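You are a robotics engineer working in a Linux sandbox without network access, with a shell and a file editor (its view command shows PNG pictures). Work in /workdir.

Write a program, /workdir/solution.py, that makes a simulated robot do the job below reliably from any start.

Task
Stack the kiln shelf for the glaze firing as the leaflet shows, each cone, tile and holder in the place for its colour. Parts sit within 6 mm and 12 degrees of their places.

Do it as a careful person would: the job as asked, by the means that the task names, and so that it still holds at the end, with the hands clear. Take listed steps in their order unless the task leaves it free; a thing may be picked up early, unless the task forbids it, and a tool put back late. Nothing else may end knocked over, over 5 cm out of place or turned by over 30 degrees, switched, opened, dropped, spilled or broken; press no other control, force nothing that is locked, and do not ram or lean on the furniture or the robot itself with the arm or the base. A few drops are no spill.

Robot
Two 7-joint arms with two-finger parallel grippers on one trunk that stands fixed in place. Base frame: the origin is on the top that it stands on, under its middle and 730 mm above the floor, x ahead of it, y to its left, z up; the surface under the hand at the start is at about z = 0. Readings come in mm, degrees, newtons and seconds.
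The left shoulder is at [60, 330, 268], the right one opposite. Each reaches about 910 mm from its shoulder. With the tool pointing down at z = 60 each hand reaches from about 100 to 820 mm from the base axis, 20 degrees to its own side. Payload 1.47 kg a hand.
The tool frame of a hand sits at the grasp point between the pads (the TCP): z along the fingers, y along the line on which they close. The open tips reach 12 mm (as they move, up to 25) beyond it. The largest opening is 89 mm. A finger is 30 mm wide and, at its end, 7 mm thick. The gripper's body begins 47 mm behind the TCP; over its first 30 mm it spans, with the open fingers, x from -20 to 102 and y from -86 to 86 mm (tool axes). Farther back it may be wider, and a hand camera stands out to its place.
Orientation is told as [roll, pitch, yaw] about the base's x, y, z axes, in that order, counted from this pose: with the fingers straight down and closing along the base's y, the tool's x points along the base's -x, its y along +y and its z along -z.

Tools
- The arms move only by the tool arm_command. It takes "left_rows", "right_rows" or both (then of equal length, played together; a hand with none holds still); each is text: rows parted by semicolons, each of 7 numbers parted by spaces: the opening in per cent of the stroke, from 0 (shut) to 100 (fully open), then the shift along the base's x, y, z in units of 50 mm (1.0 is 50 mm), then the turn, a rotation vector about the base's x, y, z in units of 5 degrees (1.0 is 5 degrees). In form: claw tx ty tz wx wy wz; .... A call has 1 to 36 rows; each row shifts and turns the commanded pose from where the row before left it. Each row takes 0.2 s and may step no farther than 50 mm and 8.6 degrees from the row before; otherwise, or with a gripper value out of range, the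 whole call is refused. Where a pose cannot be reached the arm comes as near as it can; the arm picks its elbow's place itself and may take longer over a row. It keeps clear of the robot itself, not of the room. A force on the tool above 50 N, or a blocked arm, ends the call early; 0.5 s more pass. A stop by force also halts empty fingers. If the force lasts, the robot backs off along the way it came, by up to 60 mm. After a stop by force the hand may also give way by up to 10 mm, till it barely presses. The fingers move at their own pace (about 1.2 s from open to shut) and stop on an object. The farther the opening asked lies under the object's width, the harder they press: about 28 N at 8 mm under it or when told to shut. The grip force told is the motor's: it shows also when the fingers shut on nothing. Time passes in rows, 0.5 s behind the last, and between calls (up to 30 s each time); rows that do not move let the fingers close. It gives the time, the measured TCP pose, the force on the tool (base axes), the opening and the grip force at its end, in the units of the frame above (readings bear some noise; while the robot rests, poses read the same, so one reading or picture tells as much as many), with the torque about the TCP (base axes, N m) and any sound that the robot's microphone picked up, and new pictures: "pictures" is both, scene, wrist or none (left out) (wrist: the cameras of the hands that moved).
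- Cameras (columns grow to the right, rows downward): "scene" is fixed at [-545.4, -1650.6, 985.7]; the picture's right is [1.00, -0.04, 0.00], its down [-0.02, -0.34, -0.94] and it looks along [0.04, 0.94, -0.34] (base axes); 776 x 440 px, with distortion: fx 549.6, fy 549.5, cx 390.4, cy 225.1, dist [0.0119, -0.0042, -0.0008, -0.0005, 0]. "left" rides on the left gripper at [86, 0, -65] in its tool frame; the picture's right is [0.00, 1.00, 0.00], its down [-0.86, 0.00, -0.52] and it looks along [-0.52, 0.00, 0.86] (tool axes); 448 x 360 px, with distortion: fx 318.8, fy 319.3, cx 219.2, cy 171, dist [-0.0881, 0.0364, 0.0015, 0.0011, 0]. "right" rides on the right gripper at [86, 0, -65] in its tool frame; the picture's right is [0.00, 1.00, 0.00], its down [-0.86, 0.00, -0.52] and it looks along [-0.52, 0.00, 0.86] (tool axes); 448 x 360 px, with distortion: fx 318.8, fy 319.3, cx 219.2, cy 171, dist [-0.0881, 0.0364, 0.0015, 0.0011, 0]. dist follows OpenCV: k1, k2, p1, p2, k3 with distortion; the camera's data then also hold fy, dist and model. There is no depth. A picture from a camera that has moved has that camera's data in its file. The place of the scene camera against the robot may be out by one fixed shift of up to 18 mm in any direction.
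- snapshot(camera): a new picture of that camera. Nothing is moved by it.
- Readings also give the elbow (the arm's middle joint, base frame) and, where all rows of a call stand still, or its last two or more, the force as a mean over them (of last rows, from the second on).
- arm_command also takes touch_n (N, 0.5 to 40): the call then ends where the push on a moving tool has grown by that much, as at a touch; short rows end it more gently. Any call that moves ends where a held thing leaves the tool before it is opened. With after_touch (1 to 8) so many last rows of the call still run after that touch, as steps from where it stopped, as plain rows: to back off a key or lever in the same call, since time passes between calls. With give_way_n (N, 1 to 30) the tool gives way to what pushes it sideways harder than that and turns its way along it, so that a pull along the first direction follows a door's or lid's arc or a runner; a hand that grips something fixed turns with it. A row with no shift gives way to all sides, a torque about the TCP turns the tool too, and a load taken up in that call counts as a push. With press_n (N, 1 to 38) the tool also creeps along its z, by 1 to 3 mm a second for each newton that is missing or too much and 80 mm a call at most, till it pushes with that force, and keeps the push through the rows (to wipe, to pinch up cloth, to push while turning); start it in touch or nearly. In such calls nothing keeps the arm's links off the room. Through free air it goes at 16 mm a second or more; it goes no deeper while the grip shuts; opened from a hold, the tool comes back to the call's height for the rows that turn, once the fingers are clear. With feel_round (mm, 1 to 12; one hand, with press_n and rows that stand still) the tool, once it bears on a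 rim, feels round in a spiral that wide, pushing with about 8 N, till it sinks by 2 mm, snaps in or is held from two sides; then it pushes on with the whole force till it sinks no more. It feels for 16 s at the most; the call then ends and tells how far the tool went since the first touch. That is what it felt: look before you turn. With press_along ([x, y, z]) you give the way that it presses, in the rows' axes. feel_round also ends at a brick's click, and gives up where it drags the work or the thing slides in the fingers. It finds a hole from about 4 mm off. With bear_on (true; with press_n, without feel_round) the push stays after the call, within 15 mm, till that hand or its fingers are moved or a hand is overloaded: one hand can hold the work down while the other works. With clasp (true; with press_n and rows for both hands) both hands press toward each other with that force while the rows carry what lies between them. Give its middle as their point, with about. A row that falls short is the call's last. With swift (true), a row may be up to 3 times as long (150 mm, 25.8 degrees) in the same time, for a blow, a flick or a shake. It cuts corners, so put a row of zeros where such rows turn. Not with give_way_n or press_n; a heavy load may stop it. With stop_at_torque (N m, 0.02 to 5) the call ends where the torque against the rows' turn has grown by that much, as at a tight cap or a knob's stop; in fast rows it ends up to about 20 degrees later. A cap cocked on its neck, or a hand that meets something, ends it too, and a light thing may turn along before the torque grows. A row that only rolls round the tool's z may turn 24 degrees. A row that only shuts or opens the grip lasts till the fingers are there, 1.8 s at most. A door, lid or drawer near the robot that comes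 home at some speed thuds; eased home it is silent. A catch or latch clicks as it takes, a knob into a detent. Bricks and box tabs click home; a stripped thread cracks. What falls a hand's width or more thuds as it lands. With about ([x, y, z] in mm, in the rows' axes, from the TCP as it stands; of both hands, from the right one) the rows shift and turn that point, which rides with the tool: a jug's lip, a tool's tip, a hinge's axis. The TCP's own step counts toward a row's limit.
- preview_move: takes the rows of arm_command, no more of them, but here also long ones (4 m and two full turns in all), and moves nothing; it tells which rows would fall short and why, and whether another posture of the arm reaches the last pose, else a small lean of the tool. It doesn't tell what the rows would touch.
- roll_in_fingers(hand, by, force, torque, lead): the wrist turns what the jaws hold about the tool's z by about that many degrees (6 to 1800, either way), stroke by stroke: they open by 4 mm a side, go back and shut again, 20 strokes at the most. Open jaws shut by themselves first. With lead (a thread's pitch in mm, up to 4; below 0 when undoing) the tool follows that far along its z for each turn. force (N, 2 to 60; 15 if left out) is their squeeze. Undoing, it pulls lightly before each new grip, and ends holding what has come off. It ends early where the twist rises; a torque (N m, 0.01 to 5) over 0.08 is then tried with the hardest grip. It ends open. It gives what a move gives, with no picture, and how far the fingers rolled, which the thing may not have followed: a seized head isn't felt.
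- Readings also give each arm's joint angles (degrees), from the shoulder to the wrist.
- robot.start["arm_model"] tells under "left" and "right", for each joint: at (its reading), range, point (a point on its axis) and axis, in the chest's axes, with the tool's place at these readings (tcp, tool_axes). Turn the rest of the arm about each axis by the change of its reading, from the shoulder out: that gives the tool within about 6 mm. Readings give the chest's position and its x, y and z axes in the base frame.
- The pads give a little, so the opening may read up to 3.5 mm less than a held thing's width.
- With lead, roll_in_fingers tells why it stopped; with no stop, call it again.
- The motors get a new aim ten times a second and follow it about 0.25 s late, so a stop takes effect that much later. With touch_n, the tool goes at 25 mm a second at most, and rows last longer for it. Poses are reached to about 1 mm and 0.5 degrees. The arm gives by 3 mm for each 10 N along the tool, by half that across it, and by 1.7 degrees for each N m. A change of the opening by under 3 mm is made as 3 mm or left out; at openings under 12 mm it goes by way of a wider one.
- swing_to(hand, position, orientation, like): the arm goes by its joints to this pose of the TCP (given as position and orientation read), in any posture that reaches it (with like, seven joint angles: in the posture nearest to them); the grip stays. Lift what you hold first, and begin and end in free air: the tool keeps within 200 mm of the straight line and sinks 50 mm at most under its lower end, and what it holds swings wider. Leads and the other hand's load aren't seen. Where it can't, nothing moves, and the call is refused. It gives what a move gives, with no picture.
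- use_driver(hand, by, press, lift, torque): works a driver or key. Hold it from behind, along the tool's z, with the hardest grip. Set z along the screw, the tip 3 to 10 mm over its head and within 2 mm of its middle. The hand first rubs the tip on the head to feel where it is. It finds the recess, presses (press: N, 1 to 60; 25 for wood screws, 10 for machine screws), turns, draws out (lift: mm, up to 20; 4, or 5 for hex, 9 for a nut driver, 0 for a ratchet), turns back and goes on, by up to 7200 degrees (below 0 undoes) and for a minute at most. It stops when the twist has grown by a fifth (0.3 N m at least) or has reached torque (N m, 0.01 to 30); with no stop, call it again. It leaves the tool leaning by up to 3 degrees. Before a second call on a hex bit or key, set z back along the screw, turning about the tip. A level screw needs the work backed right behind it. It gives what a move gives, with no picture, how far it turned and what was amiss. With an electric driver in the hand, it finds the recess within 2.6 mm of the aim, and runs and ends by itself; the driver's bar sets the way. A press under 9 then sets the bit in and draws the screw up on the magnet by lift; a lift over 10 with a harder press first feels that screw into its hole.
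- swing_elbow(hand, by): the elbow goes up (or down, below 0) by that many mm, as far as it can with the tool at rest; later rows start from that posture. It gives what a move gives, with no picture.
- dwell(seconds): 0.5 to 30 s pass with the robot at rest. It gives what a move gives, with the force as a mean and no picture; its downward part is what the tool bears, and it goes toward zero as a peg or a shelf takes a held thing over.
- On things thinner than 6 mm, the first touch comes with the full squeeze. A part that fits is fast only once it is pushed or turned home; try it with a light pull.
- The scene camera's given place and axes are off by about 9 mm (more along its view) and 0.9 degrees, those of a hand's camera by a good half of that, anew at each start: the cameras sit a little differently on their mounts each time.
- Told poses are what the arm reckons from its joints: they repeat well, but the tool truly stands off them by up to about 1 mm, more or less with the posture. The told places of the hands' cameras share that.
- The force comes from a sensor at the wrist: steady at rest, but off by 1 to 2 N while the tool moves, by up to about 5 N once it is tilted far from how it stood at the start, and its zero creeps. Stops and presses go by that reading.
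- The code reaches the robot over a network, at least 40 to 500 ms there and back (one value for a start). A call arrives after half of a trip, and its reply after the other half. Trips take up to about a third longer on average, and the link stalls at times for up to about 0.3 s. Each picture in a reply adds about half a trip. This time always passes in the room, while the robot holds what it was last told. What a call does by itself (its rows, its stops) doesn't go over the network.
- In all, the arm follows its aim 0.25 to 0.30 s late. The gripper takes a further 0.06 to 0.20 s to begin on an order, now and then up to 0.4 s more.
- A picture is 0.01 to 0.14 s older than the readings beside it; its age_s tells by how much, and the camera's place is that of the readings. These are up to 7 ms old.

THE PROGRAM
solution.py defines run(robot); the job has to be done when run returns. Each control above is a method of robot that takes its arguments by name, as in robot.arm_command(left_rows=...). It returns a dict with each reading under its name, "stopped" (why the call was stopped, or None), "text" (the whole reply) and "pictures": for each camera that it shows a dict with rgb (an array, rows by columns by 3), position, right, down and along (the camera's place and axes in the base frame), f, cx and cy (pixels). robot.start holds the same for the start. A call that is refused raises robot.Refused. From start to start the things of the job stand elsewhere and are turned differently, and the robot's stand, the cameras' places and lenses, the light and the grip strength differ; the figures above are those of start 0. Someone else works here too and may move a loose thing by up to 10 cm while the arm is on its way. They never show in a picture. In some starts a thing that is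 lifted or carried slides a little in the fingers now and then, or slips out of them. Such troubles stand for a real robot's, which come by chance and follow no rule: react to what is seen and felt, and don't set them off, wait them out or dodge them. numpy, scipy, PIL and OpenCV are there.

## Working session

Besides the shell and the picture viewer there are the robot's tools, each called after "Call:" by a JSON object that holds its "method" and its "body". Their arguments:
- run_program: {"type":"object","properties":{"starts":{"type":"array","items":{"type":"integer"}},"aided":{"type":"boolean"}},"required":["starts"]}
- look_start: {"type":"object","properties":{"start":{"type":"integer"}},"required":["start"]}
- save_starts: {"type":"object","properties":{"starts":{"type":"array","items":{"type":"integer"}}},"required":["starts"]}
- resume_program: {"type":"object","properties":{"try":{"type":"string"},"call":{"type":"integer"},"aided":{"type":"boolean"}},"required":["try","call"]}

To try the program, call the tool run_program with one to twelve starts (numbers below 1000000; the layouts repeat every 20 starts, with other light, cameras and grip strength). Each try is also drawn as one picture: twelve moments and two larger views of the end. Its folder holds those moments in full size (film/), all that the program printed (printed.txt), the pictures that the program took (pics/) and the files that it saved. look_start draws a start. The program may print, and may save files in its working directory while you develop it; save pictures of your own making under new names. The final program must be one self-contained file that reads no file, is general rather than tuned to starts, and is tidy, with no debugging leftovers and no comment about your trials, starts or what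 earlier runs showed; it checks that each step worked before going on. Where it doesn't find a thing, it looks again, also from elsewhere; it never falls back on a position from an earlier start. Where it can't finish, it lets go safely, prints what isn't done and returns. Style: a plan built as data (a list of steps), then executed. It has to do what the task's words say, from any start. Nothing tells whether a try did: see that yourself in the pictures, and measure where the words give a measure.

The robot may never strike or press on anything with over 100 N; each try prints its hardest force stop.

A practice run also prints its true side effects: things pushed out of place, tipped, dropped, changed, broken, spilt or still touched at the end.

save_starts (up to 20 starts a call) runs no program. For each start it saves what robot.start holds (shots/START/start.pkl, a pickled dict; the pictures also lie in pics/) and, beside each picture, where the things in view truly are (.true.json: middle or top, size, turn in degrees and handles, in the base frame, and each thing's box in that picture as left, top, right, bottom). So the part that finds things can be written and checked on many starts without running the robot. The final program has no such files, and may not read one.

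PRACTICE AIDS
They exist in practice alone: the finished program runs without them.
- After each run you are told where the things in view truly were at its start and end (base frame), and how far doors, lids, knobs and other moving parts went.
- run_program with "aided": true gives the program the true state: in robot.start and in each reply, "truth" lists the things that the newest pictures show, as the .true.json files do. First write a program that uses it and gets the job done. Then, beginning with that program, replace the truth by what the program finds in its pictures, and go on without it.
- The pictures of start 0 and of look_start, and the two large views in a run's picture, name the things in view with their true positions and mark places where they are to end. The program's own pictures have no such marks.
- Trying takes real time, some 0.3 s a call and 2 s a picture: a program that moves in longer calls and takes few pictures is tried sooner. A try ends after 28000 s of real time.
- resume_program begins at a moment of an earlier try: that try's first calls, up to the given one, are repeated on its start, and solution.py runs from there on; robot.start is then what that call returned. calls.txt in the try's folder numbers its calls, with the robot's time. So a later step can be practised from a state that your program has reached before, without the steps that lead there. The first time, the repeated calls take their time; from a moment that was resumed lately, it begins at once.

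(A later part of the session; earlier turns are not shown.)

```bash
cd /workdir && cat src/a_*.py src/b_*.py src/c_*.py
```

```text
import contextlib
import functools
import itertools
from dataclasses import dataclass, field, replace

import cv2
import numpy as np
from scipy import fft, ndimage
from scipy.spatial import ConvexHull
from scipy.spatial.transform import Rotation

# ---------------------------------------------------------------- poses (4 x 4 matrices, mm and degrees)

X, Y, Z = np.eye(3)
FINGERS_DOWN = np.diag([-1.0, 1.0, -1.0])


def turn(axis, degrees):
    return Rotation.from_rotvec(np.asarray(axis, float) * degrees, degrees=True).as_matrix()


def turn_vector(rotation):
    return Rotation.from_matrix(rotation).as_rotvec(degrees=True)


def pose(position=(0, 0, 0), rotation=None):
    out = np.eye(4)
    out[:3, 3] = position
    if rotation is not None:
        out[:3, :3] = rotation
    return out


def upright(x, y, z, yaw=0.0):
    return pose((x, y, z), turn(Z, yaw))


def twist(six):
    return pose(six[:3], turn(six[3:6], 1.0))


def inverse(frame):
    return pose(-frame[:3, :3].T @ frame[:3, 3], frame[:3, :3].T)


def apply(frame, points):
    return np.asarray(points, float) @ frame[:3, :3].T + frame[:3, 3]


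def shifted(frame, by):
    return pose(by) @ frame


def turned(frame, rotation, about):
    """The frame turned, in the outer axes, about a point of its own."""
    return pose(apply(frame, about), rotation @ frame[:3, :3]) @ pose(-np.asarray(about, float))


def raised(frame, by):
    return shifted(frame, by * Z)


def yaw_of(frame):
    return np.degrees(np.arctan2(frame[1, 0] - frame[0, 1], frame[0, 0] + frame[1, 1]))


def tilt_of(frame):
    return np.degrees(np.arccos(np.clip(frame[2, 2], -1, 1)))


def angle_between(first, second):
    return np.linalg.norm(turn_vector(first[:3, :3] @ second[:3, :3].T))


def distance(first, second):
    return np.linalg.norm(first[:3, 3] - second[:3, 3])


def wrap(degrees, period=360.0):
    return (degrees + period / 2) % period - period / 2


def unit(vectors):
    return vectors / np.maximum(np.linalg.norm(vectors, axis=-1, keepdims=True), 1e-9)


def tool_axes(yaw, pitch=0.0, roll=0.0):
    return Rotation.from_euler("xyz", [roll, pitch, yaw], degrees=True).as_matrix() @ FINGERS_DOWN


# ---------------------------------------------------------------- shapes


class Solid:
    """A convex body, given by its corners."""

    def __init__(self, corners):
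        self.corners = np.asarray(corners, float)
        self.hull = ConvexHull(self.corners)
        planes = np.unique(self.hull.equations.round(5), axis=0)
        self.normals, self.offsets = planes[:, :3], planes[:, 3]
        self.middle = (self.corners.min(axis=0) + self.corners.max(axis=0)) / 2
        self.radius = np.linalg.norm(self.corners - self.middle, axis=1).max()

    def cloud(self):
        """Points all over its faces and edges, at most 5 mm apart."""
        points = []
        for triangle in self.corners[self.hull.simplices]:
            sides = np.linalg.norm(np.roll(triangle, 1, axis=0) - np.roll(triangle, -1, axis=0), axis=1)
            tip, left, right = np.roll(triangle, -sides.argmin(), axis=0)
            foot = np.linspace(left, right, 2 + int(sides.min() / 5))
            points.append(np.linspace(foot, tip, 2 + int(sides.max() / 5)).reshape(-1, 3))
        return np.vstack(points)

    def hides(self, points, eye, grow):
        rays, to_middle = points - eye, self.middle - eye
        beyond = to_middle @ to_middle - (self.radius + 2 * abs(grow)) ** 2
        if not np.any(np.square(rays @ to_middle) > beyond * np.einsum("ij,ij->i", rays, rays)):
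            return np.zeros(len(points), bool)
        start = points @ self.normals.T + self.offsets - grow
        slope = (eye - points) @ self.normals.T
        cross = -start / np.where(np.abs(slope) < 1e-9, 1e-9, slope)
        enter = np.where(slope < 0, cross, 0.0).max(axis=1).clip(0)
        leave = np.where(slope >= 0, cross, 1.0).min(axis=1).clip(None, 1)
        return enter < leave


def cloud_of(solids):
    return np.vstack([solid.cloud for solid in solids])


def block(xs, ys, zs):
    return Solid(list(itertools.product(xs, ys, zs)))


def rectangle(x, y, long, wide):
    return np.array([(x - long / 2, y - wide / 2), (x + long / 2, y - wide / 2),
                     (x + long / 2, y + wide / 2), (x - long / 2, y + wide / 2)])


def at_height(outline, z):
    return np.column_stack([outline, np.full(len(outline), float(z))])


class Shape:
    """Convex solids, points along the edges that a camera can see of them, and points on their skin."""

    def __init__(self, spacing):
        self.spacing = spacing
        self.solids = []
        self.points, self.tangents, self.faces = np.zeros((0, 3)), np.zeros((0, 3)), np.zeros((0, 2, 3))
        self.rounded, self.bare, self.lengths = np.zeros(0, bool), np.zeros(0, bool), np.zeros(0)
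        self.skin, self.skin_normals = np.zeros((0, 3)), np.zeros((0, 3))

    def edge(self, start, end, face, other_face, rounded=False, bare=False):
        """A rounded edge shows only as an outline; a bare one lacks the part's colour."""
        count = max(1, round(np.linalg.norm(end - start) / self.spacing))
        along = (np.arange(count)[:, None] + 0.5) / count
        self.points = np.vstack([self.points, start + along * (end - start)])
        self.tangents = np.vstack([self.tangents, np.tile(unit(end - start), (count, 1))])
        self.faces = np.vstack([self.faces, np.tile([face, other_face], (count, 1, 1))])
        self.rounded = np.append(self.rounded, [rounded] * count)
        self.bare = np.append(self.bare, [bare] * count)
        self.lengths = np.append(self.lengths, [np.linalg.norm(end - start) / count] * count)
        if not bare and not np.allclose(face, other_face):
            for normal, other in ((face, other_face), (other_face, face))[:2 - rounded]:
                inward = unit(np.cross(normal, end - start))
                inward *= -np.sign(inward @ other)
                self.skin = np.vstack([self.skin, start + along * (end - start) + 2.5 * inward])
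                self.skin_normals = np.vstack([self.skin_normals, np.tile(normal, (count, 1))])

    def mark(self, outline, face=Z):
        for start, end in zip(outline, np.roll(outline, -1, axis=0)):
            self.edge(start, end, face, face)

    def prism(self, foot, head, rounded=False, bare=False, with_foot=True):
        """The edges of the body between two outlines that run anticlockwise as seen from the head."""
        axis = unit(head.mean(axis=0) - foot.mean(axis=0))
        sides = unit(np.cross(np.roll(foot, -1, axis=0) - foot, head - foot))
        for k, side in enumerate(sides):
            after = (k + 1) % len(foot)
            self.edge(head[k], head[after], side, axis, bare=bare)
            self.edge(foot[k], head[k], side, sides[k - 1], rounded, bare)
            if with_foot:
                self.edge(foot[k], foot[after], side, -axis, bare=bare)

    def box(self, long, wide, low, high):
        outline = rectangle(0, 0, long, wide)
        self.prism(at_height(outline, low), at_height(outline, high))
        self.solids.append(block((-long / 2, long / 2), (-wide / 2, wide / 2), (low, high)))

    def corners(self):
        return np.vstack([solid.corners for solid in self.solids])

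    def cloud(self):
        return cloud_of(self.solids)

    def visible(self, eye):
        facing = np.einsum("nij,nj->ni", self.faces, unit(eye - self.points))
        shown = np.where(self.rounded, facing[:, 0] * facing[:, 1] < 0, facing.max(axis=1) > 0.08)
        for solid in self.solids:
            shown[shown] = ~solid.hides(self.points[shown], eye, -0.4)
        return shown, facing.min(axis=1) < 0.02


# ---------------------------------------------------------------- the parts
# Each part's origin is under its middle, and its axes are the shelf's when it stands in its place.

BOARD_TOP = 12.0
SHELF_THICK = 12.0
PROP_HEIGHT = 55.0
BAT_THICK = 10.0
SETTER_HEIGHT = 18.0
BRIDGE_X, PROP_Y, SETTER_X = 60.0, 80.0, -55.0
SOCKET_Y = {"pink": 68.0, "yellow": 37.0, "white": 6.0}
SLOT_Y = {"blue": -30.0, "green": -64.0}


def shelf_shape(with_edges):
    shape = Shape(6.0)
    if with_edges:
        shape.box(190, 190, 0, SHELF_THICK)
    else:
        shape.solids.append(block((-95, 95), (-95, 95), (0, SHELF_THICK)))
    for mark in (rectangle(SETTER_X, 0, 47, 172), rectangle(BRIDGE_X, PROP_Y, 58, 26), rectangle(BRIDGE_X, -PROP_Y, 58, 26)):
        shape.mark(at_height(mark, SHELF_THICK + 0.2))
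    shape.skin = at_height(np.array(list(itertools.product((-87, -20, 0, 20), range(-60, 61, 10)))), SHELF_THICK)
    shape.skin_normals = np.tile(Z, (len(shape.skin), 1))
    return shape


def prop_shape():
    shape = Shape(3.0)
    half = np.array([(28, -12), (28, 12), (16, 12), (16, 8), (-16, 8), (-16, 12)], float)
    outline = np.vstack([half, -half])
    shape.prism(at_height(outline, 0), at_height(outline, PROP_HEIGHT))
    for xs, ys in (((16, 28), (-12, 12)), ((-28, -16), (-12, 12)), ((-27, 27), (-8, 8))):
        shape.solids.append(block(xs, ys, (0, PROP_HEIGHT)))
    return shape


def bat_shape():
    shape = Shape(5.0)
    shape.box(58, 190, 0, BAT_THICK)
    return shape


def setter_shape():
    shape = Shape(3.0)
    shape.box(45, 170, 0, SETTER_HEIGHT)
    for y in SOCKET_Y.values():
        shape.mark(at_height(rectangle(0, y, 16.6, 16.6), SETTER_HEIGHT))
    for y in SLOT_Y.values():
        shape.mark(at_height(rectangle(0, y, 37.6, 7.6), SETTER_HEIGHT))
    return shape


def holder_shape():
    shape = Shape(4.0)
    big = [(27.4, 0), (32.4, 2.5), (35.4, 8), (36.7, 15), (36.7, 22), (34.9, 29), (31.4, 35), (25.9, 39),
           (19.4, 40.3), (12.4, 38.7), (6.9, 34), (3.4, 27.5), (1.9, 20), (2.4, 13), (4.4, 4.5)]
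    small = [(-15.6, 4.5), (-15.6, 14), (-17.1, 20.5), (-21.1, 24.8), (-26.6, 26.2), (-32.1, 24),
             (-35.6, 19.5), (-36.6, 14), (-35.1, 8), (-31.6, 3), (-25.6, 0)]
    slab = [(27.4, 0), (27.4, 4.5), (-25.6, 4.5), (-25.6, 0)]
    big_hole = [(29, 6), (31.9, 15), (31.4, 23), (28.4, 31), (23.4, 35), (18.9, 35.8), (13.4, 34), (8.4, 28), (6.4, 20), (8, 11)]
    small_hole = [(-20.6, 8), (-20.6, 15), (-22.6, 20), (-25.6, 22), (-29.6, 20), (-31.9, 14), (-30.6, 8)]

    def end(profile, x):
        return np.column_stack([np.full(len(profile), float(x)), profile])

    shape.prism(end(big + small, -30), end(big + small, 30), rounded=True)
    for profile in (big, small, slab):
        shape.solids.append(Solid(np.vstack([end(profile, -30), end(profile, 30)])))
    for hole, side in itertools.product((big_hole, small_hole), (-1, 1)):
        shape.mark(end(hole, 30 * side), X * side)
    return shape


def cone_shape():
    shape = Shape(1.8)
    shape.box(15, 15, 0, 23.5)
    triangle = np.array([(-1, 0), (0.5, -0.866), (0.5, 0.866)])
    foot, tip = at_height(7 * triangle, 23.5), at_height(2.3 * triangle, 66)
    shape.prism(foot, tip, with_foot=False)
    shape.solids.append(Solid(np.vstack([foot, tip])))
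    return shape


def tile_shape():
    shape = Shape(2.0)
    outline = rectangle(0, 0, 36, 6)
    shape.prism(at_height(outline, 18), at_height(outline, 60))
    shape.prism(at_height(outline[::-1], 18), at_height(outline[::-1], 0), bare=True, with_foot=False)
    shape.solids.append(block((-18, 18), (-3, 3), (0, 60)))
    return shape


@dataclass(eq=False)
class Hold:
    """Two opposite faces that the jaws can take a part by, in its own axes."""
    across: np.ndarray
    width: float
    low: tuple                  # low and high span what the pads may cover, midway between the faces
    high: tuple
    cost: float = 0.0
    least_area: float = 60.0


@dataclass(eq=False)
class Kind:
    """What a sort of part looks like, how it can lie, and how it is taken."""
    name: str
    shape: Shape
    colour: str
    holds: tuple = ()
    period: float = 360.0       # the turn about its upright after which it is the same again
    sides: tuple = ()           # which of its directions may point up once it has fallen over
    alike: tuple = ()           # moves in its own axes after which it looks much the same
    sunk: float = 0.0           # how deep it stands in its socket or slot
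    patch: float = 0.0          # standing, it is sought as a patch of colour narrower than this; if 0, by its edges
    slack: float = 1.0          # pixels by which its true edges may stray from the shape's

    @property
    def vivid(self):
        return self.colour in ("blue", "green", "pink", "yellow", "red")

    def shaded(self):
        """The same without its colour, which is lost in the shade between the fingers."""
        return replace(self, colour="")

    def middle(self):
        corners = self.shape.corners
        return (corners.min(axis=0) + corners.max(axis=0)) / 2

    def radius(self):
        return np.linalg.norm(self.shape.corners - self.middle, axis=1).max()

    def rests(self):
        """Its poses on a level floor with its middle over the origin, the standing one first."""
        poses = [pose(rotation=Rotation.align_vectors([Z], [up])[0].as_matrix()) @ pose(-self.middle) for up in (Z, *self.sides)]
        return [raised(at, -self.span(at)[0]) for at in poses]

    def span(self, at):
        """Its lowest and highest height at a pose."""
        heights = apply(at, self.shape.corners)[:, 2]
        return heights.min(), heights.max()

    def levelled(self, at):
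        """The pose turned so that the part lies flat on the side that is most nearly down."""
        up = max((*self.sides, *np.eye(3), *-np.eye(3)), key=lambda side: at[2, :3] @ side)
        return turned(at, Rotation.align_vectors([Z], [at[:3, :3] @ up])[0].as_matrix(), self.middle)


def half_turn(axis, about):
    return turned(pose(), turn(axis, 180), about)


SHELF = Kind("shelf", shelf_shape(True), "white", slack=1.6)
SHELF_MARKS = Kind("shelf", shelf_shape(False), "white")
PROP = Kind("prop", prop_shape(), "grey", period=180, sides=(Y, X), alike=(half_turn(X, (0, 0, PROP_HEIGHT / 2)),),
            holds=(Hold(X, 56, (0, -12, 22), (0, 12, 55)),
                   Hold(Y, 24, (16, 0, 22), (28, 0, 55), 2), Hold(Y, 24, (-28, 0, 22), (-16, 0, 55), 2)))
BAT = Kind("bat", bat_shape(), "tan", period=180, holds=(Hold(X, 58, (0, -32, 0), (0, 32, BAT_THICK)),))
SETTER = Kind("setter", setter_shape(), "red", holds=(Hold(X, 45, (0, -32, 0), (0, 32, SETTER_HEIGHT)),))
HOLDERS = {colour: Kind(f"{colour} holder", holder_shape(), colour, sides=(X, -X, (0, 0.305, -0.952)), patch=130, slack=1.6,
                        holds=(Hold(X, 60, (0, -10, 0), (0, 20, 30)), Hold(Y, 73, (-30, 0, 6), (30, 0, 22), 8, 150)))
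           for colour in ("blue", "green")}
CONES = {colour: Kind(f"{colour} cone", cone_shape(), colour, sides=(X,), sunk=9, patch=36,
                      alike=tuple(upright(0, 0, 0, yaw) for yaw in (90, 180, 270)),
                      holds=(Hold(X, 15, (0, -7.5, 0), (0, 7.5, 23.5)), Hold(Y, 15, (-7.5, 0, 0), (7.5, 0, 23.5), 1)))
         for colour in SOCKET_Y}
TILES = {colour: Kind(f"{colour} tile", tile_shape(), colour, period=180, sides=(Y,), sunk=11, patch=50,
                      alike=(half_turn(Y, (0, 0, 39)),),
                      holds=(Hold(Y, 6, (-18, 0, 36), (18, 0, 60)), Hold(X, 36, (0, -3, 28), (0, 3, 60), 4, 10)))
         for colour in SLOT_Y}


# ---------------------------------------------------------------- the gripper (tool axes)

STROKE = 88.9
CAMERA_AT = np.array([86.0, 0.0, -65.0])
CAMERA_LOOKS = np.array([-0.5165, 0.0, 0.8563])
LINK = 55.0
PAD_WIDE, PAD_LONG, PALM = 30.0, 36.0, -45.0


def tip_reach(opening):
    """How far the finger tips stand beyond the TCP: they ride on a linkage."""
    return np.sqrt(LINK ** 2 - (opening / 2 - 9) ** 2) - 29.9


def extruded(profile, xs, side=1):
    return Solid([(x, side * y, z) for y, z in profile for x in xs])


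def finger_solids(opening, grow=0.0):
    pad, tip = opening / 2, tip_reach(opening)
    knuckle = np.arcsin((pad - 9) / LINK) + np.radians(26.5)
    blade = [(pad, tip + grow), (pad + 7 + grow, tip + grow), (pad + 13 + grow, tip - 12),
             (pad + 26, tip - 42), (pad, tip - 42)]
    links = [(pad, tip - 42), (pad + 26, tip - 42), (pad + 35, tip - 58), (pad, tip - 58), (20, -76), (42, -96),
             (35 + 54 * np.sin(knuckle), -91 + 54 * np.cos(knuckle))]
    return [extruded(profile, (-wide - grow, wide + grow), side)
            for side in (-1, 1) for profile, wide in ((blade, 15.5), (links, 17))]


def thinned(points, step):
    return points[np.unique(np.round(points / step), axis=0, return_index=True)[1]]


HAND_BODY = thinned(cloud_of([
    Solid([(x * sx, y * sy, z) for x, y, z in ((26, 50, PALM), (39, 52, -150), (48, 52, -165), (48, 52, -205))
           for sx in (-1, 1) for sy in (-1, 1)]),
    block((-65, 65), (-65, 65), (-205, -290)),
    block((73, 112), (-14, 14), (-62, -98)),
    block((-56, -30), (-17, 17), (-82, -120)),
    Solid([(x, y, z) for x, z in ((35, -112), (35, -128), (80, -84), (80, -100)) for y in (-6, 6)])]), 5)


@functools.lru_cache(maxsize=None)
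def hand_cloud(opening):
    """Points all over the fingers, the gripper, its camera and the wrist."""
    return np.vstack([thinned(cloud_of(finger_solids(opening)), 2), HAND_BODY])


# ---------------------------------------------------------------- pictures

OPPONENT = np.array([[0.33, 0.34, 0.33], [1.0, -1.0, 0.0], [0.5, 0.5, -1.0]], np.float32)

# A colour is a streak from light to shade in (log red/green, log blue/green), and the streak's width.
COLOURS = {"blue": ((-0.09, 0.22), (-0.18, 0.50), 0.10), "green": ((-0.22, -0.21), (-0.30, -0.55), 0.14),
           "pink": ((0.30, 0.00), (0.38, -0.08), 0.12), "yellow": ((0.08, -0.48), (0.20, -0.95), 0.12),
           "red": ((0.41, -0.24), (0.90, -0.80), 0.13), "white": ((0.01, -0.03), (0.05, -0.09), 0.06),
           "grey": ((0.07, -0.13), (0.22, -0.50), 0.08), "tan": ((0.10, -0.21), (0.24, -0.60), 0.08)}
MARK_TINT = (0.10, -0.16)


def colour_match(tint, brightness, colour):
    light, shade, width = (np.float32(value) for value in COLOURS[colour])
    share = ((tint - light) @ (shade - light) / np.square(shade - light).sum()).clip(0, 1)
    off = np.square(tint - light - share[..., None] * (shade - light)).sum(axis=-1)
    return np.exp(-off / width ** 2) * (brightness / 25 - 0.4).clip(0, 1)


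@dataclass
class Camera:
    """What is learned about a hand camera: how it truly sits, and its colour cast."""
    mount: np.ndarray = field(default_factory=pose)
    cast: np.ndarray = field(default_factory=lambda: np.zeros(2, np.float32))


class View:
    """One picture of a hand camera."""

    def __init__(self, picture, camera, tool, opening):
        self.camera, self.tool = camera, tool
        axes = np.column_stack([picture["right"], picture["down"], picture["along"]])
        self.told = pose(picture["position"], Rotation.from_matrix(axes).as_matrix())
        self.focal = np.array([picture["f"], picture.get("fy", picture["f"])])
        self.middle = np.array([picture["cx"], picture["cy"]])
        self.lens = np.array(picture.get("dist", np.zeros(5)), float)
        self.rgb = np.asarray(picture["rgb"], np.float32)
        self.size = np.array(self.rgb.shape[1::-1])
        self.channels = cv2.GaussianBlur(self.rgb @ OPPONENT.T, (0, 0), 0.6)
        logs = np.log(cv2.GaussianBlur(self.rgb, (0, 0), 0.9) + 6)
        self.tint = np.dstack([logs[..., 0] - logs[..., 1], logs[..., 2] - logs[..., 1]])
        self.grain = float(np.median(np.linalg.norm(np.diff(self.channels, axis=1), axis=2)))
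        self.fingers = finger_solids(opening + 1.0, grow=2.0)
        self.matches = {}

    @property
    def frame(self):
        return self.told @ self.camera.mount

    @property
    def eye(self):
        return self.frame[:3, 3]

    def project(self, points, frame=None):
        local = apply(inverse(self.frame if frame is None else frame), points)
        flat = local[..., :2] / np.maximum(local[..., 2:], 1e-3)
        x, y = np.clip(flat[..., 0], -1.4, 1.4), np.clip(flat[..., 1], -1.4, 1.4)
        k1, k2, p1, p2, k3 = self.lens
        square = x * x + y * y
        gain = 1 + square * (k1 + square * (k2 + square * k3))
        bent = np.stack([x * gain + 2 * p1 * x * y + p2 * (square + 2 * x * x),
                         y * gain + p1 * (square + 2 * y * y) + 2 * p2 * x * y], axis=-1)
        return bent * self.focal + self.middle

    def shows(self, points, blockers=()):
        """Which points lie in the picture, behind neither the fingers nor the given things."""
        pixels = self.project(points)
        shown = np.all((pixels > 4) & (pixels < self.size - 5), axis=1)
        own_eye = self.eye
        for solids, frame, grow in self.bodies(blockers):
            local, eye = (points - frame[:3, 3]) @ frame[:3, :3], (own_eye - frame[:3, 3]) @ frame[:3, :3]
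            for solid in solids:
                shown[shown] = ~solid.hides(local[shown], eye, grow)
        return shown

    def bodies(self, blockers):
        return [(self.fingers, self.tool, 0.0)] + [(thing.shape.solids, thing.pose, thing.halo) for thing in blockers]

    def covered(self, blockers):
        """A mask of the pixels that the fingers and the given things take up."""
        mask = np.zeros(self.rgb.shape[:2], np.float32)
        for solids, frame, grow in self.bodies(blockers):
            for solid in solids:
                corners = solid.corners + 1.5 * grow * np.sign(solid.corners - solid.middle)
                cv2.fillConvexPoly(mask, cv2.convexHull(self.project(apply(frame, corners)).round().astype(np.int32)), 1.0)
        return mask

    def likeness(self, colour):
        """How well each pixel matches a colour, from 0 to 1."""
        if colour not in self.matches:
            self.matches[colour] = colour_match(self.tint - self.camera.cast, self.channels[..., 0], colour)
        return self.matches[colour]


def sample(image, pixels):
    """The image at these pixels (rows of them), read between its own."""
    pixels = pixels.astype(np.float32)
    return cv2.remap(image, pixels[..., 0], pixels[..., 1], cv2.INTER_CUBIC, borderMode=cv2.BORDER_REPLICATE)


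class Floor:
    """A grid on a level plane, onto which pictures are laid."""

    def __init__(self, low, high, step):
        self.step = step
        self.xy = np.stack(np.meshgrid(np.arange(low[0], high[0], step), np.arange(low[1], high[1], step), indexing="ij"), axis=-1)

    def lay(self, view, image, z, blockers):
        pixels = view.project(np.dstack([self.xy, np.full(self.xy.shape[:2], z)]))
        seen = np.all((pixels > 2) & (pixels < view.size - 3), axis=2)
        return sample(image, pixels), seen & (sample(view.covered(blockers), pixels) < 0.1)

    def peaks(self, score, count, apart):
        score, cells = score.copy(), []
        for _ in range(count):
            cell = np.unravel_index(score.argmax(), score.shape)
            if score[cell] <= 0:
                break
            cells.append(cell)
            score[np.linalg.norm(self.xy - self.xy[cell], axis=2) < apart] = 0
        return cells
```

```bash
cd /workdir && cat src/d_*.py src/e_*.py
```

```text
# ---------------------------------------------------------------- fitting shapes to pictures

DOUBTFUL, LIKELY, FAIR, SURE = 0.3, 0.45, 0.56, 0.68      # grades of agreement between a pose and the pictures

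# How far a fit may shift a part along x, y, z and turn it about them.
LEVEL = (30, 30, 0.01, 0.01, 0.01, 30)
TIPPED = (30, 30, 4, 8, 8, 30)


@dataclass
class Trace:
    """Edge points of a shape, and where a picture shows an edge near each."""
    view: View
    points: np.ndarray
    pixels: np.ndarray
    normals: np.ndarray
    offsets: np.ndarray
    lengths: np.ndarray
    found: np.ndarray
    ways: np.ndarray            # the axis of the shape along which each edge mainly runs
    zoom: float                 # by how much all allowances in pixels are widened, as the camera is so near

    def misses(self, at, frame=None):
        return ((self.view.project(apply(at, self.points), frame) - self.pixels) * self.normals).sum(axis=1) - self.offsets


def trace(view, kind, at, reach, blockers=(), by_colour=False):
    """Looks across each visible edge for the nearest strong step; by_colour, for the end of the part's colour."""
    shape, eye = kind.shape, apply(inverse(at), view.eye)
    shown, outline = shape.visible(eye)
    index = np.flatnonzero(shown & outline & ~shape.bare if by_colour else shown)
    index = index[view.shows(apply(at, shape.points[index]), blockers)]
    points, outline = shape.points[index], outline[index]
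    across = unit(np.cross(shape.tangents[index], eye - points))
    across *= np.where((across * shape.faces[index].sum(axis=1)).sum(axis=1) < 0, -1, 1)[:, None]
    beside = points + 1.5 * across
    for solid in shape.solids:
        outline &= ~solid.hides(2 * beside - eye, eye, 0.0)
    pixels = view.project(apply(at, points))
    along = view.project(apply(at, points + shape.tangents[index])) - pixels
    outward = view.project(apply(at, points + across)) - pixels
    lengths = np.linalg.norm(along, axis=1) / np.maximum(np.linalg.norm(outward, axis=1), 1e-6) * shape.lengths[index]
    keep = (outline | (not by_colour)) & (lengths > 0.3 * shape.lengths[index])
    if not keep.any():
        return None
    index, points, pixels, along = index[keep], points[keep], pixels[keep], unit(along[keep])
    lengths = lengths[keep] * np.where(shape.bare[index], 0.4, 1.0)
    normals = along[:, ::-1] * [-1, 1]
    normals *= np.sign((normals * outward[keep]).sum(axis=1))[:, None]

    zoom = max(1.0, 200 / np.linalg.norm(eye - kind.middle))
    reach = round(reach * zoom)
    steps = np.arange(-reach - 2, reach + 2.1, 0.5)
    line = pixels[:, None] + steps[:, None] * normals[:, None]
    if by_colour:
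        profile = sample(view.likeness(kind.colour), line)
        slope, least = profile[:, 2:-4] - profile[:, 4:-2], 0.08
    else:
        profile = sum(sample(view.channels, line + aside * along[:, None]) for aside in (-1.3, 0, 1.3)) / 3
        slope, least = np.linalg.norm(profile[:, 2:-4] - profile[:, 4:-2], axis=2), 1.2 + 1.2 * view.grain
    peak = (slope[:, 1:-1] >= slope[:, 2:]) & (slope[:, 1:-1] > slope[:, :-2]) & (slope[:, 1:-1] > least)
    merit = peak * np.sqrt(slope[:, 1:-1].clip(0)) * np.exp(-(steps[4:-4] / reach) ** 2)
    if kind.vivid and not by_colour:
        match = sample(view.likeness(kind.colour), line)
        merit *= (np.maximum(match[:, :-8], match[:, 8:]) > 0.3) | shape.bare[index, None]
    best, each = merit.argmax(axis=1) + 1, np.arange(len(points))
    before, top, after = (slope[each, best + k] for k in (-1, 0, 1))
    offsets = steps[best + 3] + np.clip(0.25 * (before - after) / np.minimum(before - 2 * top + after, -1e-6), -0.5, 0.5)
    return Trace(view, points, pixels, normals, offsets, lengths, merit.max(axis=1) > 0,
                 np.abs(shape.tangents[index]).argmax(axis=1), zoom)


def traces(views, kind, at, reach, blockers=(), by_colour=False):
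    return [t for t in (trace(view, kind, at, reach, blockers, by_colour) for view in views) if t is not None]


def solve(misses, start, weights, spread, scale):
    """Robust least squares on misses in pixels, with each unknown drawn toward zero by its spread."""
    x, prior = np.array(start, float), np.diag(1 / np.square(np.asarray(spread, float)))
    base = misses(x)
    slopes = np.column_stack([(misses(x + nudge) - base) / 0.05 for nudge in 0.05 * np.eye(len(x))])
    step = np.zeros(len(x))
    for _ in range(5):
        weighted = slopes.T * (weights / (1 + ((base + slopes @ step) / scale) ** 2) ** 2)
        step = -np.linalg.solve(weighted @ slopes + prior, weighted @ base + prior @ x)
    return x + step


def fit(kind, start, views, spread, reaches=(5, 3, 2), blockers=(), by_colour=False, pivot=None):
    """The pose near start at which the shape's edges lie on those of the pictures."""
    pivot = pose(apply(start, kind.middle)) if pivot is None else pivot
    local, x = inverse(pivot) @ start, np.zeros(6)
    for reach in reaches:
        seen = traces(views, kind, pivot @ twist(x) @ local, reach, blockers, by_colour)
        if not seen:
            break
        weights = np.concatenate([t.found * t.lengths / max(t.lengths.sum(), 40 * kind.shape.spacing) for t in seen]) * 40
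        x = solve(lambda y: np.concatenate([t.misses(pivot @ twist(y) @ local) / t.zoom for t in seen]),
                  x, weights, spread, 0.7 * reach)
    return pivot @ twist(x) @ local


def skin_match(kind, at, views, blockers=()):
    """How far a part's visible skin has the part's colour in the pictures, from 0 to 1."""
    matches = []
    for view in views:
        facing = (kind.shape.skin_normals @ at[:3, :3].T * unit(view.eye - apply(at, kind.shape.skin))).sum(axis=1) > 0.2
        skin = apply(at, kind.shape.skin[facing])
        skin = skin[view.shows(skin, blockers)]
        if len(skin):
            matches.append(sample(view.likeness(kind.colour), view.project(skin)[None])[0])
    return min(1.0, np.concatenate(matches).mean() / 0.45) if matches else 0.0


def agreement(kind, at, views, blockers=(), unseen=0.0):
    """How far the pictures bear out a pose, from 0 to 1; unseen where they show too little of the part."""
    seen = traces(views, kind, at, 2, blockers)
    shown = sum((np.bincount(t.ways, t.lengths, 3) for t in seen), np.zeros(3))
    if shown.sum() < min(0.12 * kind.shape.lengths.sum(), 80 * len(views)):
        return unseen
    met = sum(np.bincount(t.ways, t.lengths * t.found * np.exp(-(t.offsets / (kind.slack * t.zoom)) ** 2), 3) for t in seen)
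    edges = met.sum() / shown.sum()
    weakest = ((met + 10 * edges) / (shown + 10))[:2].min()
    return min(edges, weakest + 0.2) * (skin_match(kind, at, views, blockers) if kind.colour else 1.0)


def refit(kind, at, views, blockers, tight, loose, others, pivot=None):
    """A pose made exact within the tight spread; or one of the others, where the pictures clearly ask for that.

    Gives the agreement (None where too little shows), the pose, and whether it is one of the others.
    """
    def fitted(start, spread):
        moved = fit(kind, start, views, spread, (6, 4, 2, 2), blockers, pivot=pivot)
        return agreement(kind, moved, views, blockers, None), moved

    score, near = fitted(at, tight)
    if score is not None and score < FAIR:
        far_score, far = max((fitted(other, loose) for other in others),
                             key=lambda result: (result[0] or 0) - distance(result[1], at) / 200 - angle_between(result[1], at) / 200)
        if (far_score or 0) > max(score + 0.15, FAIR):
            return far_score, far, True
    return score, near, False


# ---------------------------------------------------------------- searching pictures for a part


def search_by_top(kind, rest, views, floor, count, blockers=()):
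    """Poses at which the upper edges of a part, lying as in rest, match the pictures."""
    shape = kind.shape
    points, tangents = apply(rest, shape.points), shape.tangents @ rest[:3, :3].T
    on_top = (points[:, 2] > points[:, 2].max() - 9) & ((shape.faces @ rest[2, :3]).max(axis=1) > 0.4) & ~shape.bare
    z, points, tangents = points[on_top, 2].mean(), points[on_top, :2] @ [1, 1j], tangents[on_top, :2] @ [1, 1j]
    grain, cover = np.zeros(floor.xy.shape[:2], np.complex64), np.zeros(floor.xy.shape[:2], np.float32)
    for view in views:
        laid, seen = floor.lay(view, view.channels, z, blockers)
        slope = (np.square(cv2.Sobel(laid, -1, 0, 1) + 1j * cv2.Sobel(laid, -1, 1, 0)) / 64).sum(axis=2)
        if kind.vivid:
            slope *= cv2.dilate(floor.lay(view, view.likeness(kind.colour), z, ())[0], np.ones((3, 3))) > 0.3
        grain += seen * slope / (np.abs(slope) + (1.5 + view.grain) ** 2)
        cover += seen
    grain /= np.maximum(cover, 1) + 0.25
    spectrum = fft.fft2(ndimage.gaussian_filter(grain, 0.7))
    best, best_yaw = np.zeros(cover.shape), np.zeros(cover.shape)
    for yaw in np.arange(0, 360, np.degrees(1.5 * floor.step / np.abs(points).max())):
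        spin = np.exp(1j * np.radians(yaw))
        cells = points * spin / floor.step
        stencil = np.zeros_like(grain)
        np.add.at(stencil, (np.rint(cells.real).astype(int) % grain.shape[0], np.rint(cells.imag).astype(int) % grain.shape[1]),
                  -(tangents * spin) ** 2 / len(points))
        score = fft.ifft2(spectrum * fft.fft2(stencil).conj()).real
        best_yaw[score > best] = yaw
        best = np.maximum(best, score)
    return [upright(*floor.xy[cell], 0, best_yaw[cell]) @ rest for cell in floor.peaks(best, count, 12)]


def search_by_colour(kind, z, views, floor, count, blockers=()):
    """Places at height z where all pictures show a patch of the part's colour and about its size."""
    disc = cv2.getStructuringElement(cv2.MORPH_ELLIPSE, (int(kind.patch / floor.step) | 1,) * 2)
    total, cover = np.zeros(floor.xy.shape[:2], np.float32), np.zeros(floor.xy.shape[:2], np.float32)
    for view in views:
        laid, seen = floor.lay(view, view.likeness(kind.colour), z, blockers)
        total += seen * cv2.morphologyEx(laid.clip(0, 1), cv2.MORPH_TOPHAT, disc)
        cover += seen
    score = ndimage.gaussian_filter((total / (cover + 1)) ** 2, kind.patch / 8 / floor.step)
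    return [floor.xy[cell] for cell in floor.peaks(score - 0.01, count, kind.patch / 3)]


def nearest_views(views, point, blockers, count=5):
    showing = [view for view in views if view.shows(point[None], blockers)[0]]
    return sorted(showing, key=lambda view: np.linalg.norm(view.eye - point))[:count]


def best_fits(kind, tries, views, spread, blockers, keep=4):
    """The most promising of some rough poses, fitted, with their agreement; the best first."""
    if kind.patch and kind.vivid:
        tries = [fit(kind, at, views[:3], spread, (kind.patch // 8 + 4, 8, 4), blockers, by_colour=True) for at in tries]
    results = []
    for at in sorted(tries, key=lambda at: -agreement(kind, at, views[:3], blockers))[:keep]:
        for reaches in ((5, 4, 3), (4, 3, 2)):
            at = fit(kind, at, views, spread, reaches, blockers)
        results.append((agreement(kind, at, views, blockers), at))
    return sorted(results, key=lambda result: -result[0])


def locate(kind, rest, views, floor, spread, blockers, count=4):
    """Poses that a part, lying about as in rest, may have on the floor's grid, with their agreement."""
    if kind.patch and (tilt_of(rest) < 1 or kind.shape.rounded.any()):
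        starts = [[upright(*xy, 0, yaw) @ rest for yaw in np.arange(0, kind.period, 45)]
                  for xy in search_by_colour(kind, apply(rest, kind.middle)[2], views, floor, count, blockers)]
    else:
        starts = [[at] for at in search_by_top(kind, rest, views, floor, count, blockers)]
    results = []
    for tries in starts:
        near = nearest_views(views, apply(tries[0], kind.middle), blockers)
        if not near or skin_match(kind, tries[0], near, blockers) < 0.25:
            continue
        fits = best_fits(kind, tries, near, spread, blockers)
        if spread is TIPPED and fits[0][0] > 0.3:
            tipped = [turned(at, turn(turn(Z, way) @ X, 16), kind.middle) for _, at in fits[:2] for way in range(0, 360, 90)]
            fits += best_fits(kind, tipped, near, spread, blockers, 2)
        results += fits
        if max(score for score, _ in results) > SURE:
            break
    return results


def calibrate(camera, views, sightings):
    """Finds how a hand camera truly sits, from its views of the shelf's marks. Gives the shelf's pose.

    The sightings are those views in which the shelf was found, each with the pose that fits it alone.
    Each view may be shifted a little, since the arm stands off its readings by up to a millimetre.
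    """
    start = upright(*sightings[0][1][:2, 3], BOARD_TOP, yaw_of(sightings[0][1]))
    seen = [t for view, at in sightings for t in traces([view], SHELF_MARKS, at, 2)]
    x = np.zeros(12 + 3 * len(views))
    spread = [6, 6, 8, 0.6, 0.6, 0.6, 50, 50, 0.3, 0.02, 0.02, 20] + [0.25] * 3 * len(views)

    def misses(y):
        shifts = dict(zip(views, y[12:].reshape(-1, 3)))
        return np.concatenate([t.misses(start @ twist(y[6:12]), shifted(t.view.told, shifts[t.view]) @ twist(y[:6])) for t in seen])

    for scale, reach in ((40, 0), (10, 0), (3, 6), (3, 4), (1.5, 3), (1.0, 3), (1.0, 0)):
        x = solve(misses, x, np.concatenate([t.found for t in seen]), spread, scale)
        camera.mount, shelf = twist(x[:6]), start @ twist(x[6:12])
        if reach:
            seen = traces(views, SHELF_MARKS, shelf, reach)
    mark = apply(shelf, [(SETTER_X + dx, dy, SHELF_THICK) for dx in (-15, 0, 15) for dy in range(-70, 71, 10)])
    tints = np.vstack([sample(view.tint, view.project(mark)[None])[0][view.shows(mark)] for view in views])
    camera.cast = np.median(tints, axis=0) - np.float32(MARK_TINT)
    for view in views:
        view.matches.clear()
    return shelf


# ---------------------------------------------------------------- the arms

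SIDES = {"left": 1, "right": -1}
WRIST = 247.0                   # from the TCP back to the wrist's joints
HOPELESS = 150.0                # the strain of a pose that is not worth trying
MOST_ROWS = 36


class Trouble(Exception):
    """A move or a check that did not come out as it should."""


def heading(frame):
    """The yaw of a tool pose, and the lean that is left when the yaw is taken out."""
    spin = Rotation.from_matrix(frame[:3, :3] @ FINGERS_DOWN).as_quat(canonical=True)
    yaw = np.degrees(2 * np.arctan2(spin[2], spin[3]))
    return yaw, turn_vector(turn(Z, -yaw) @ frame[:3, :3] @ FINGERS_DOWN)


def camera_pose(target, away, yaw, pitch):
    """The tool pose from which the hand camera looks at a point."""
    axes = tool_axes(yaw, pitch)
    return pose(np.asarray(target) - axes @ (CAMERA_LOOKS * away + CAMERA_AT), axes)


class Arm:
    def __init__(self, robot, name):
        self.robot, self.name, self.side = robot, name, SIDES[name]
        self.shoulder = np.array(robot.start["chest position"]) + robot.start["arm_model"][name]["point"][0]
        self.camera = Camera()
        self.reply = robot.start
        self.aim = self.tool
        self.asked_opening = STROKE
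        self.grip = None                            # how it holds a part, while it does
        self.seat, self.load_at = None, None        # the part in the tool's axes: as taken or last slid, and as last seen

    @property
    def tool(self):
        roll, pitch, yaw = self.reply[f"{self.name}_orientation"]
        return pose(self.reply[f"{self.name}_position"], tool_axes(yaw, pitch, roll))

    @property
    def opening(self):
        return self.reply[f"{self.name}_gripper_width"]

    @property
    def joints(self):
        return self.reply[f"{self.name}_joint angles"]

    @property
    def load(self):
        return self.tool @ self.load_at

    @property
    def pinches(self):
        return self.opening > self.asked_opening + 1.5

    def holds(self, width):
        return -4.0 < self.opening - width < 2.0

    def bearing(self, frame):
        out = frame[:3, 3] - self.shoulder
        return np.degrees(np.arctan2(out[1], out[0]))

    def winding(self, frame):
        """About how far the wrist is wound at a pose, 0 to 360 degrees; both ends are its stops."""
        return self.side * (heading(frame)[0] - self.bearing(frame)) % 360

    def strain(self, tool):
        """A cost for poses that lean, wind the wrist near its stops, lie far out or come close to either shoulder."""
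        wrist = tool[:3, 3] - WRIST * tool[:3, 2]
        own, other = (np.linalg.norm((wrist - self.shoulder * (1, side, 1))[:2]) for side in (1, -1))
        wound, lean = abs(self.winding(tool) - 180), 180 - tilt_of(tool)
        if wound > 165 or not 140 < own < 730 or other < 150:
            return HOPELESS
        return (lean / (7 if tool[2, 0] < -0.1 else 10) + max(0.0, wound - 125) / 6
                + max(0.0, own - 480) / 50 + max(0.0, 230 - own) / 8 + max(0.0, 240 - other) / 8)

    def route(self, goals, step, swivel):
        """Poses along straight lines through the goals, turning the way round that the wrist can."""
        points, start = [], self.aim
        by_joint = self.joints[6] + 180
        wound = by_joint + wrap(self.winding(start) - by_joint)
        for end in goals:
            (yaw, lean), (end_yaw, end_lean) = heading(start), heading(end)
            swept = self.bearing(end) - self.bearing(start)
            swing = wrap(end_yaw - yaw)
            if abs(swing) > 15 or abs(swept) > 15:
                swing = self.side * (self.winding(end) - wound) + swept
            wound += self.side * (swing - swept)
            angle = abs(swing) + np.linalg.norm(end_lean - lean)
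            count = int(np.ceil(max(distance(start, end) / step, angle / swivel, 0.5)))
            for share in np.arange(1, count + 1) / count:
                points.append(pose(start[:3, 3] + share * (end[:3, 3] - start[:3, 3]),
                                   turn(Z, yaw + share * swing) @ turn(lean + share * (end_lean - lean), 1.0) @ FINGERS_DOWN))
            start = end
        return points

    def rows(self, goals, step, swivel):
        points = [self.aim] + self.route(goals, step, swivel)
        return [np.r_[(end[:3, 3] - start[:3, 3]) / 50, turn_vector(end[:3, :3] @ start[:3, :3].T) / 5]
                for start, end in zip(points, points[1:])]

    def as_text(self, rows):
        claw = np.clip(100 * self.asked_opening / STROKE, 0, 100)
        return {f"{self.name}_rows": ";".join(" ".join(f"{v:.5f}" for v in (claw, *row)) for row in rows)}

    def can_reach(self, *goals):
        try:
            return "fall short" not in self.robot.preview_move(**self.as_text(self.rows(goals, 160.0, 60.0)))["text"]
        except self.robot.Refused:
            return False

    def move(self, *goals, step=40.0, swivel=8.0, opening=None, picture=False, **guard):
        """Goes through the poses in straight lines, as near as it can. Gives whether a touch ended the move."""
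        if opening is not None:
            self.asked_opening = opening
        rows = self.rows(goals, step, swivel) + [np.zeros(6)] * (picture or not goals)
        for first in range(0, len(rows), MOST_ROWS):
            last = first + MOST_ROWS >= len(rows)
            self.reply = self.robot.arm_command(**self.as_text(rows[first:first + MOST_ROWS]), **guard,
                                                **({"pictures": "wrist"} if picture and last else {}))
            if self.reply["stopped"]:
                self.aim = self.tool
                if guard and "as much as was asked" in self.reply["stopped"]:
                    return True
                raise Trouble(f"the {self.name} arm {self.reply['stopped']}")
        if goals and (distance(goals[-1], self.tool) > 2.0 or angle_between(goals[-1], self.tool) > 1.5):
            self.aim = self.tool
        elif goals:
            self.aim = shifted(goals[-1], 0.2 * (self.tool[:3, 3] - goals[-1][:3, 3]))
        return False

    def go(self, *goals, **how):
        """A move that has to arrive."""
        if self.move(*goals, **how):
            raise Trouble(f"the {self.name} hand touched something on its way")
        if distance(goals[-1], self.tool) > 5 or angle_between(goals[-1], self.tool) > 4:
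            raise Trouble(f"the {self.name} arm fell short")

    def feel_round(self):
        """Rubs a load round on a rim, till it sinks into the hole or the search is given up."""
        with contextlib.suppress(Trouble):
            self.move(press_n=6, feel_round=4, press_along=[0, 0, -1], picture=True)
        self.aim = self.tool

    def swing(self, goal):
        """Goes by the joints to a pose with the fingers down, in the posture with the elbow straight up."""
        like = [-self.side * self.bearing(goal), -45, 0, 135, 0, 85, self.winding(goal) - 180]
        with contextlib.suppress(self.robot.Refused):
            self.reply = self.robot.swing_to(hand=self.name, position=list(goal[:3, 3]),
                                             orientation=[0, 0, heading(goal)[0]], like=like)
            self.aim = self.tool

    def view(self):
        if self.name not in self.reply.get("pictures", {}):
            self.move(picture=True)
        return View(self.reply["pictures"][self.name], self.camera, self.tool, self.opening)
```

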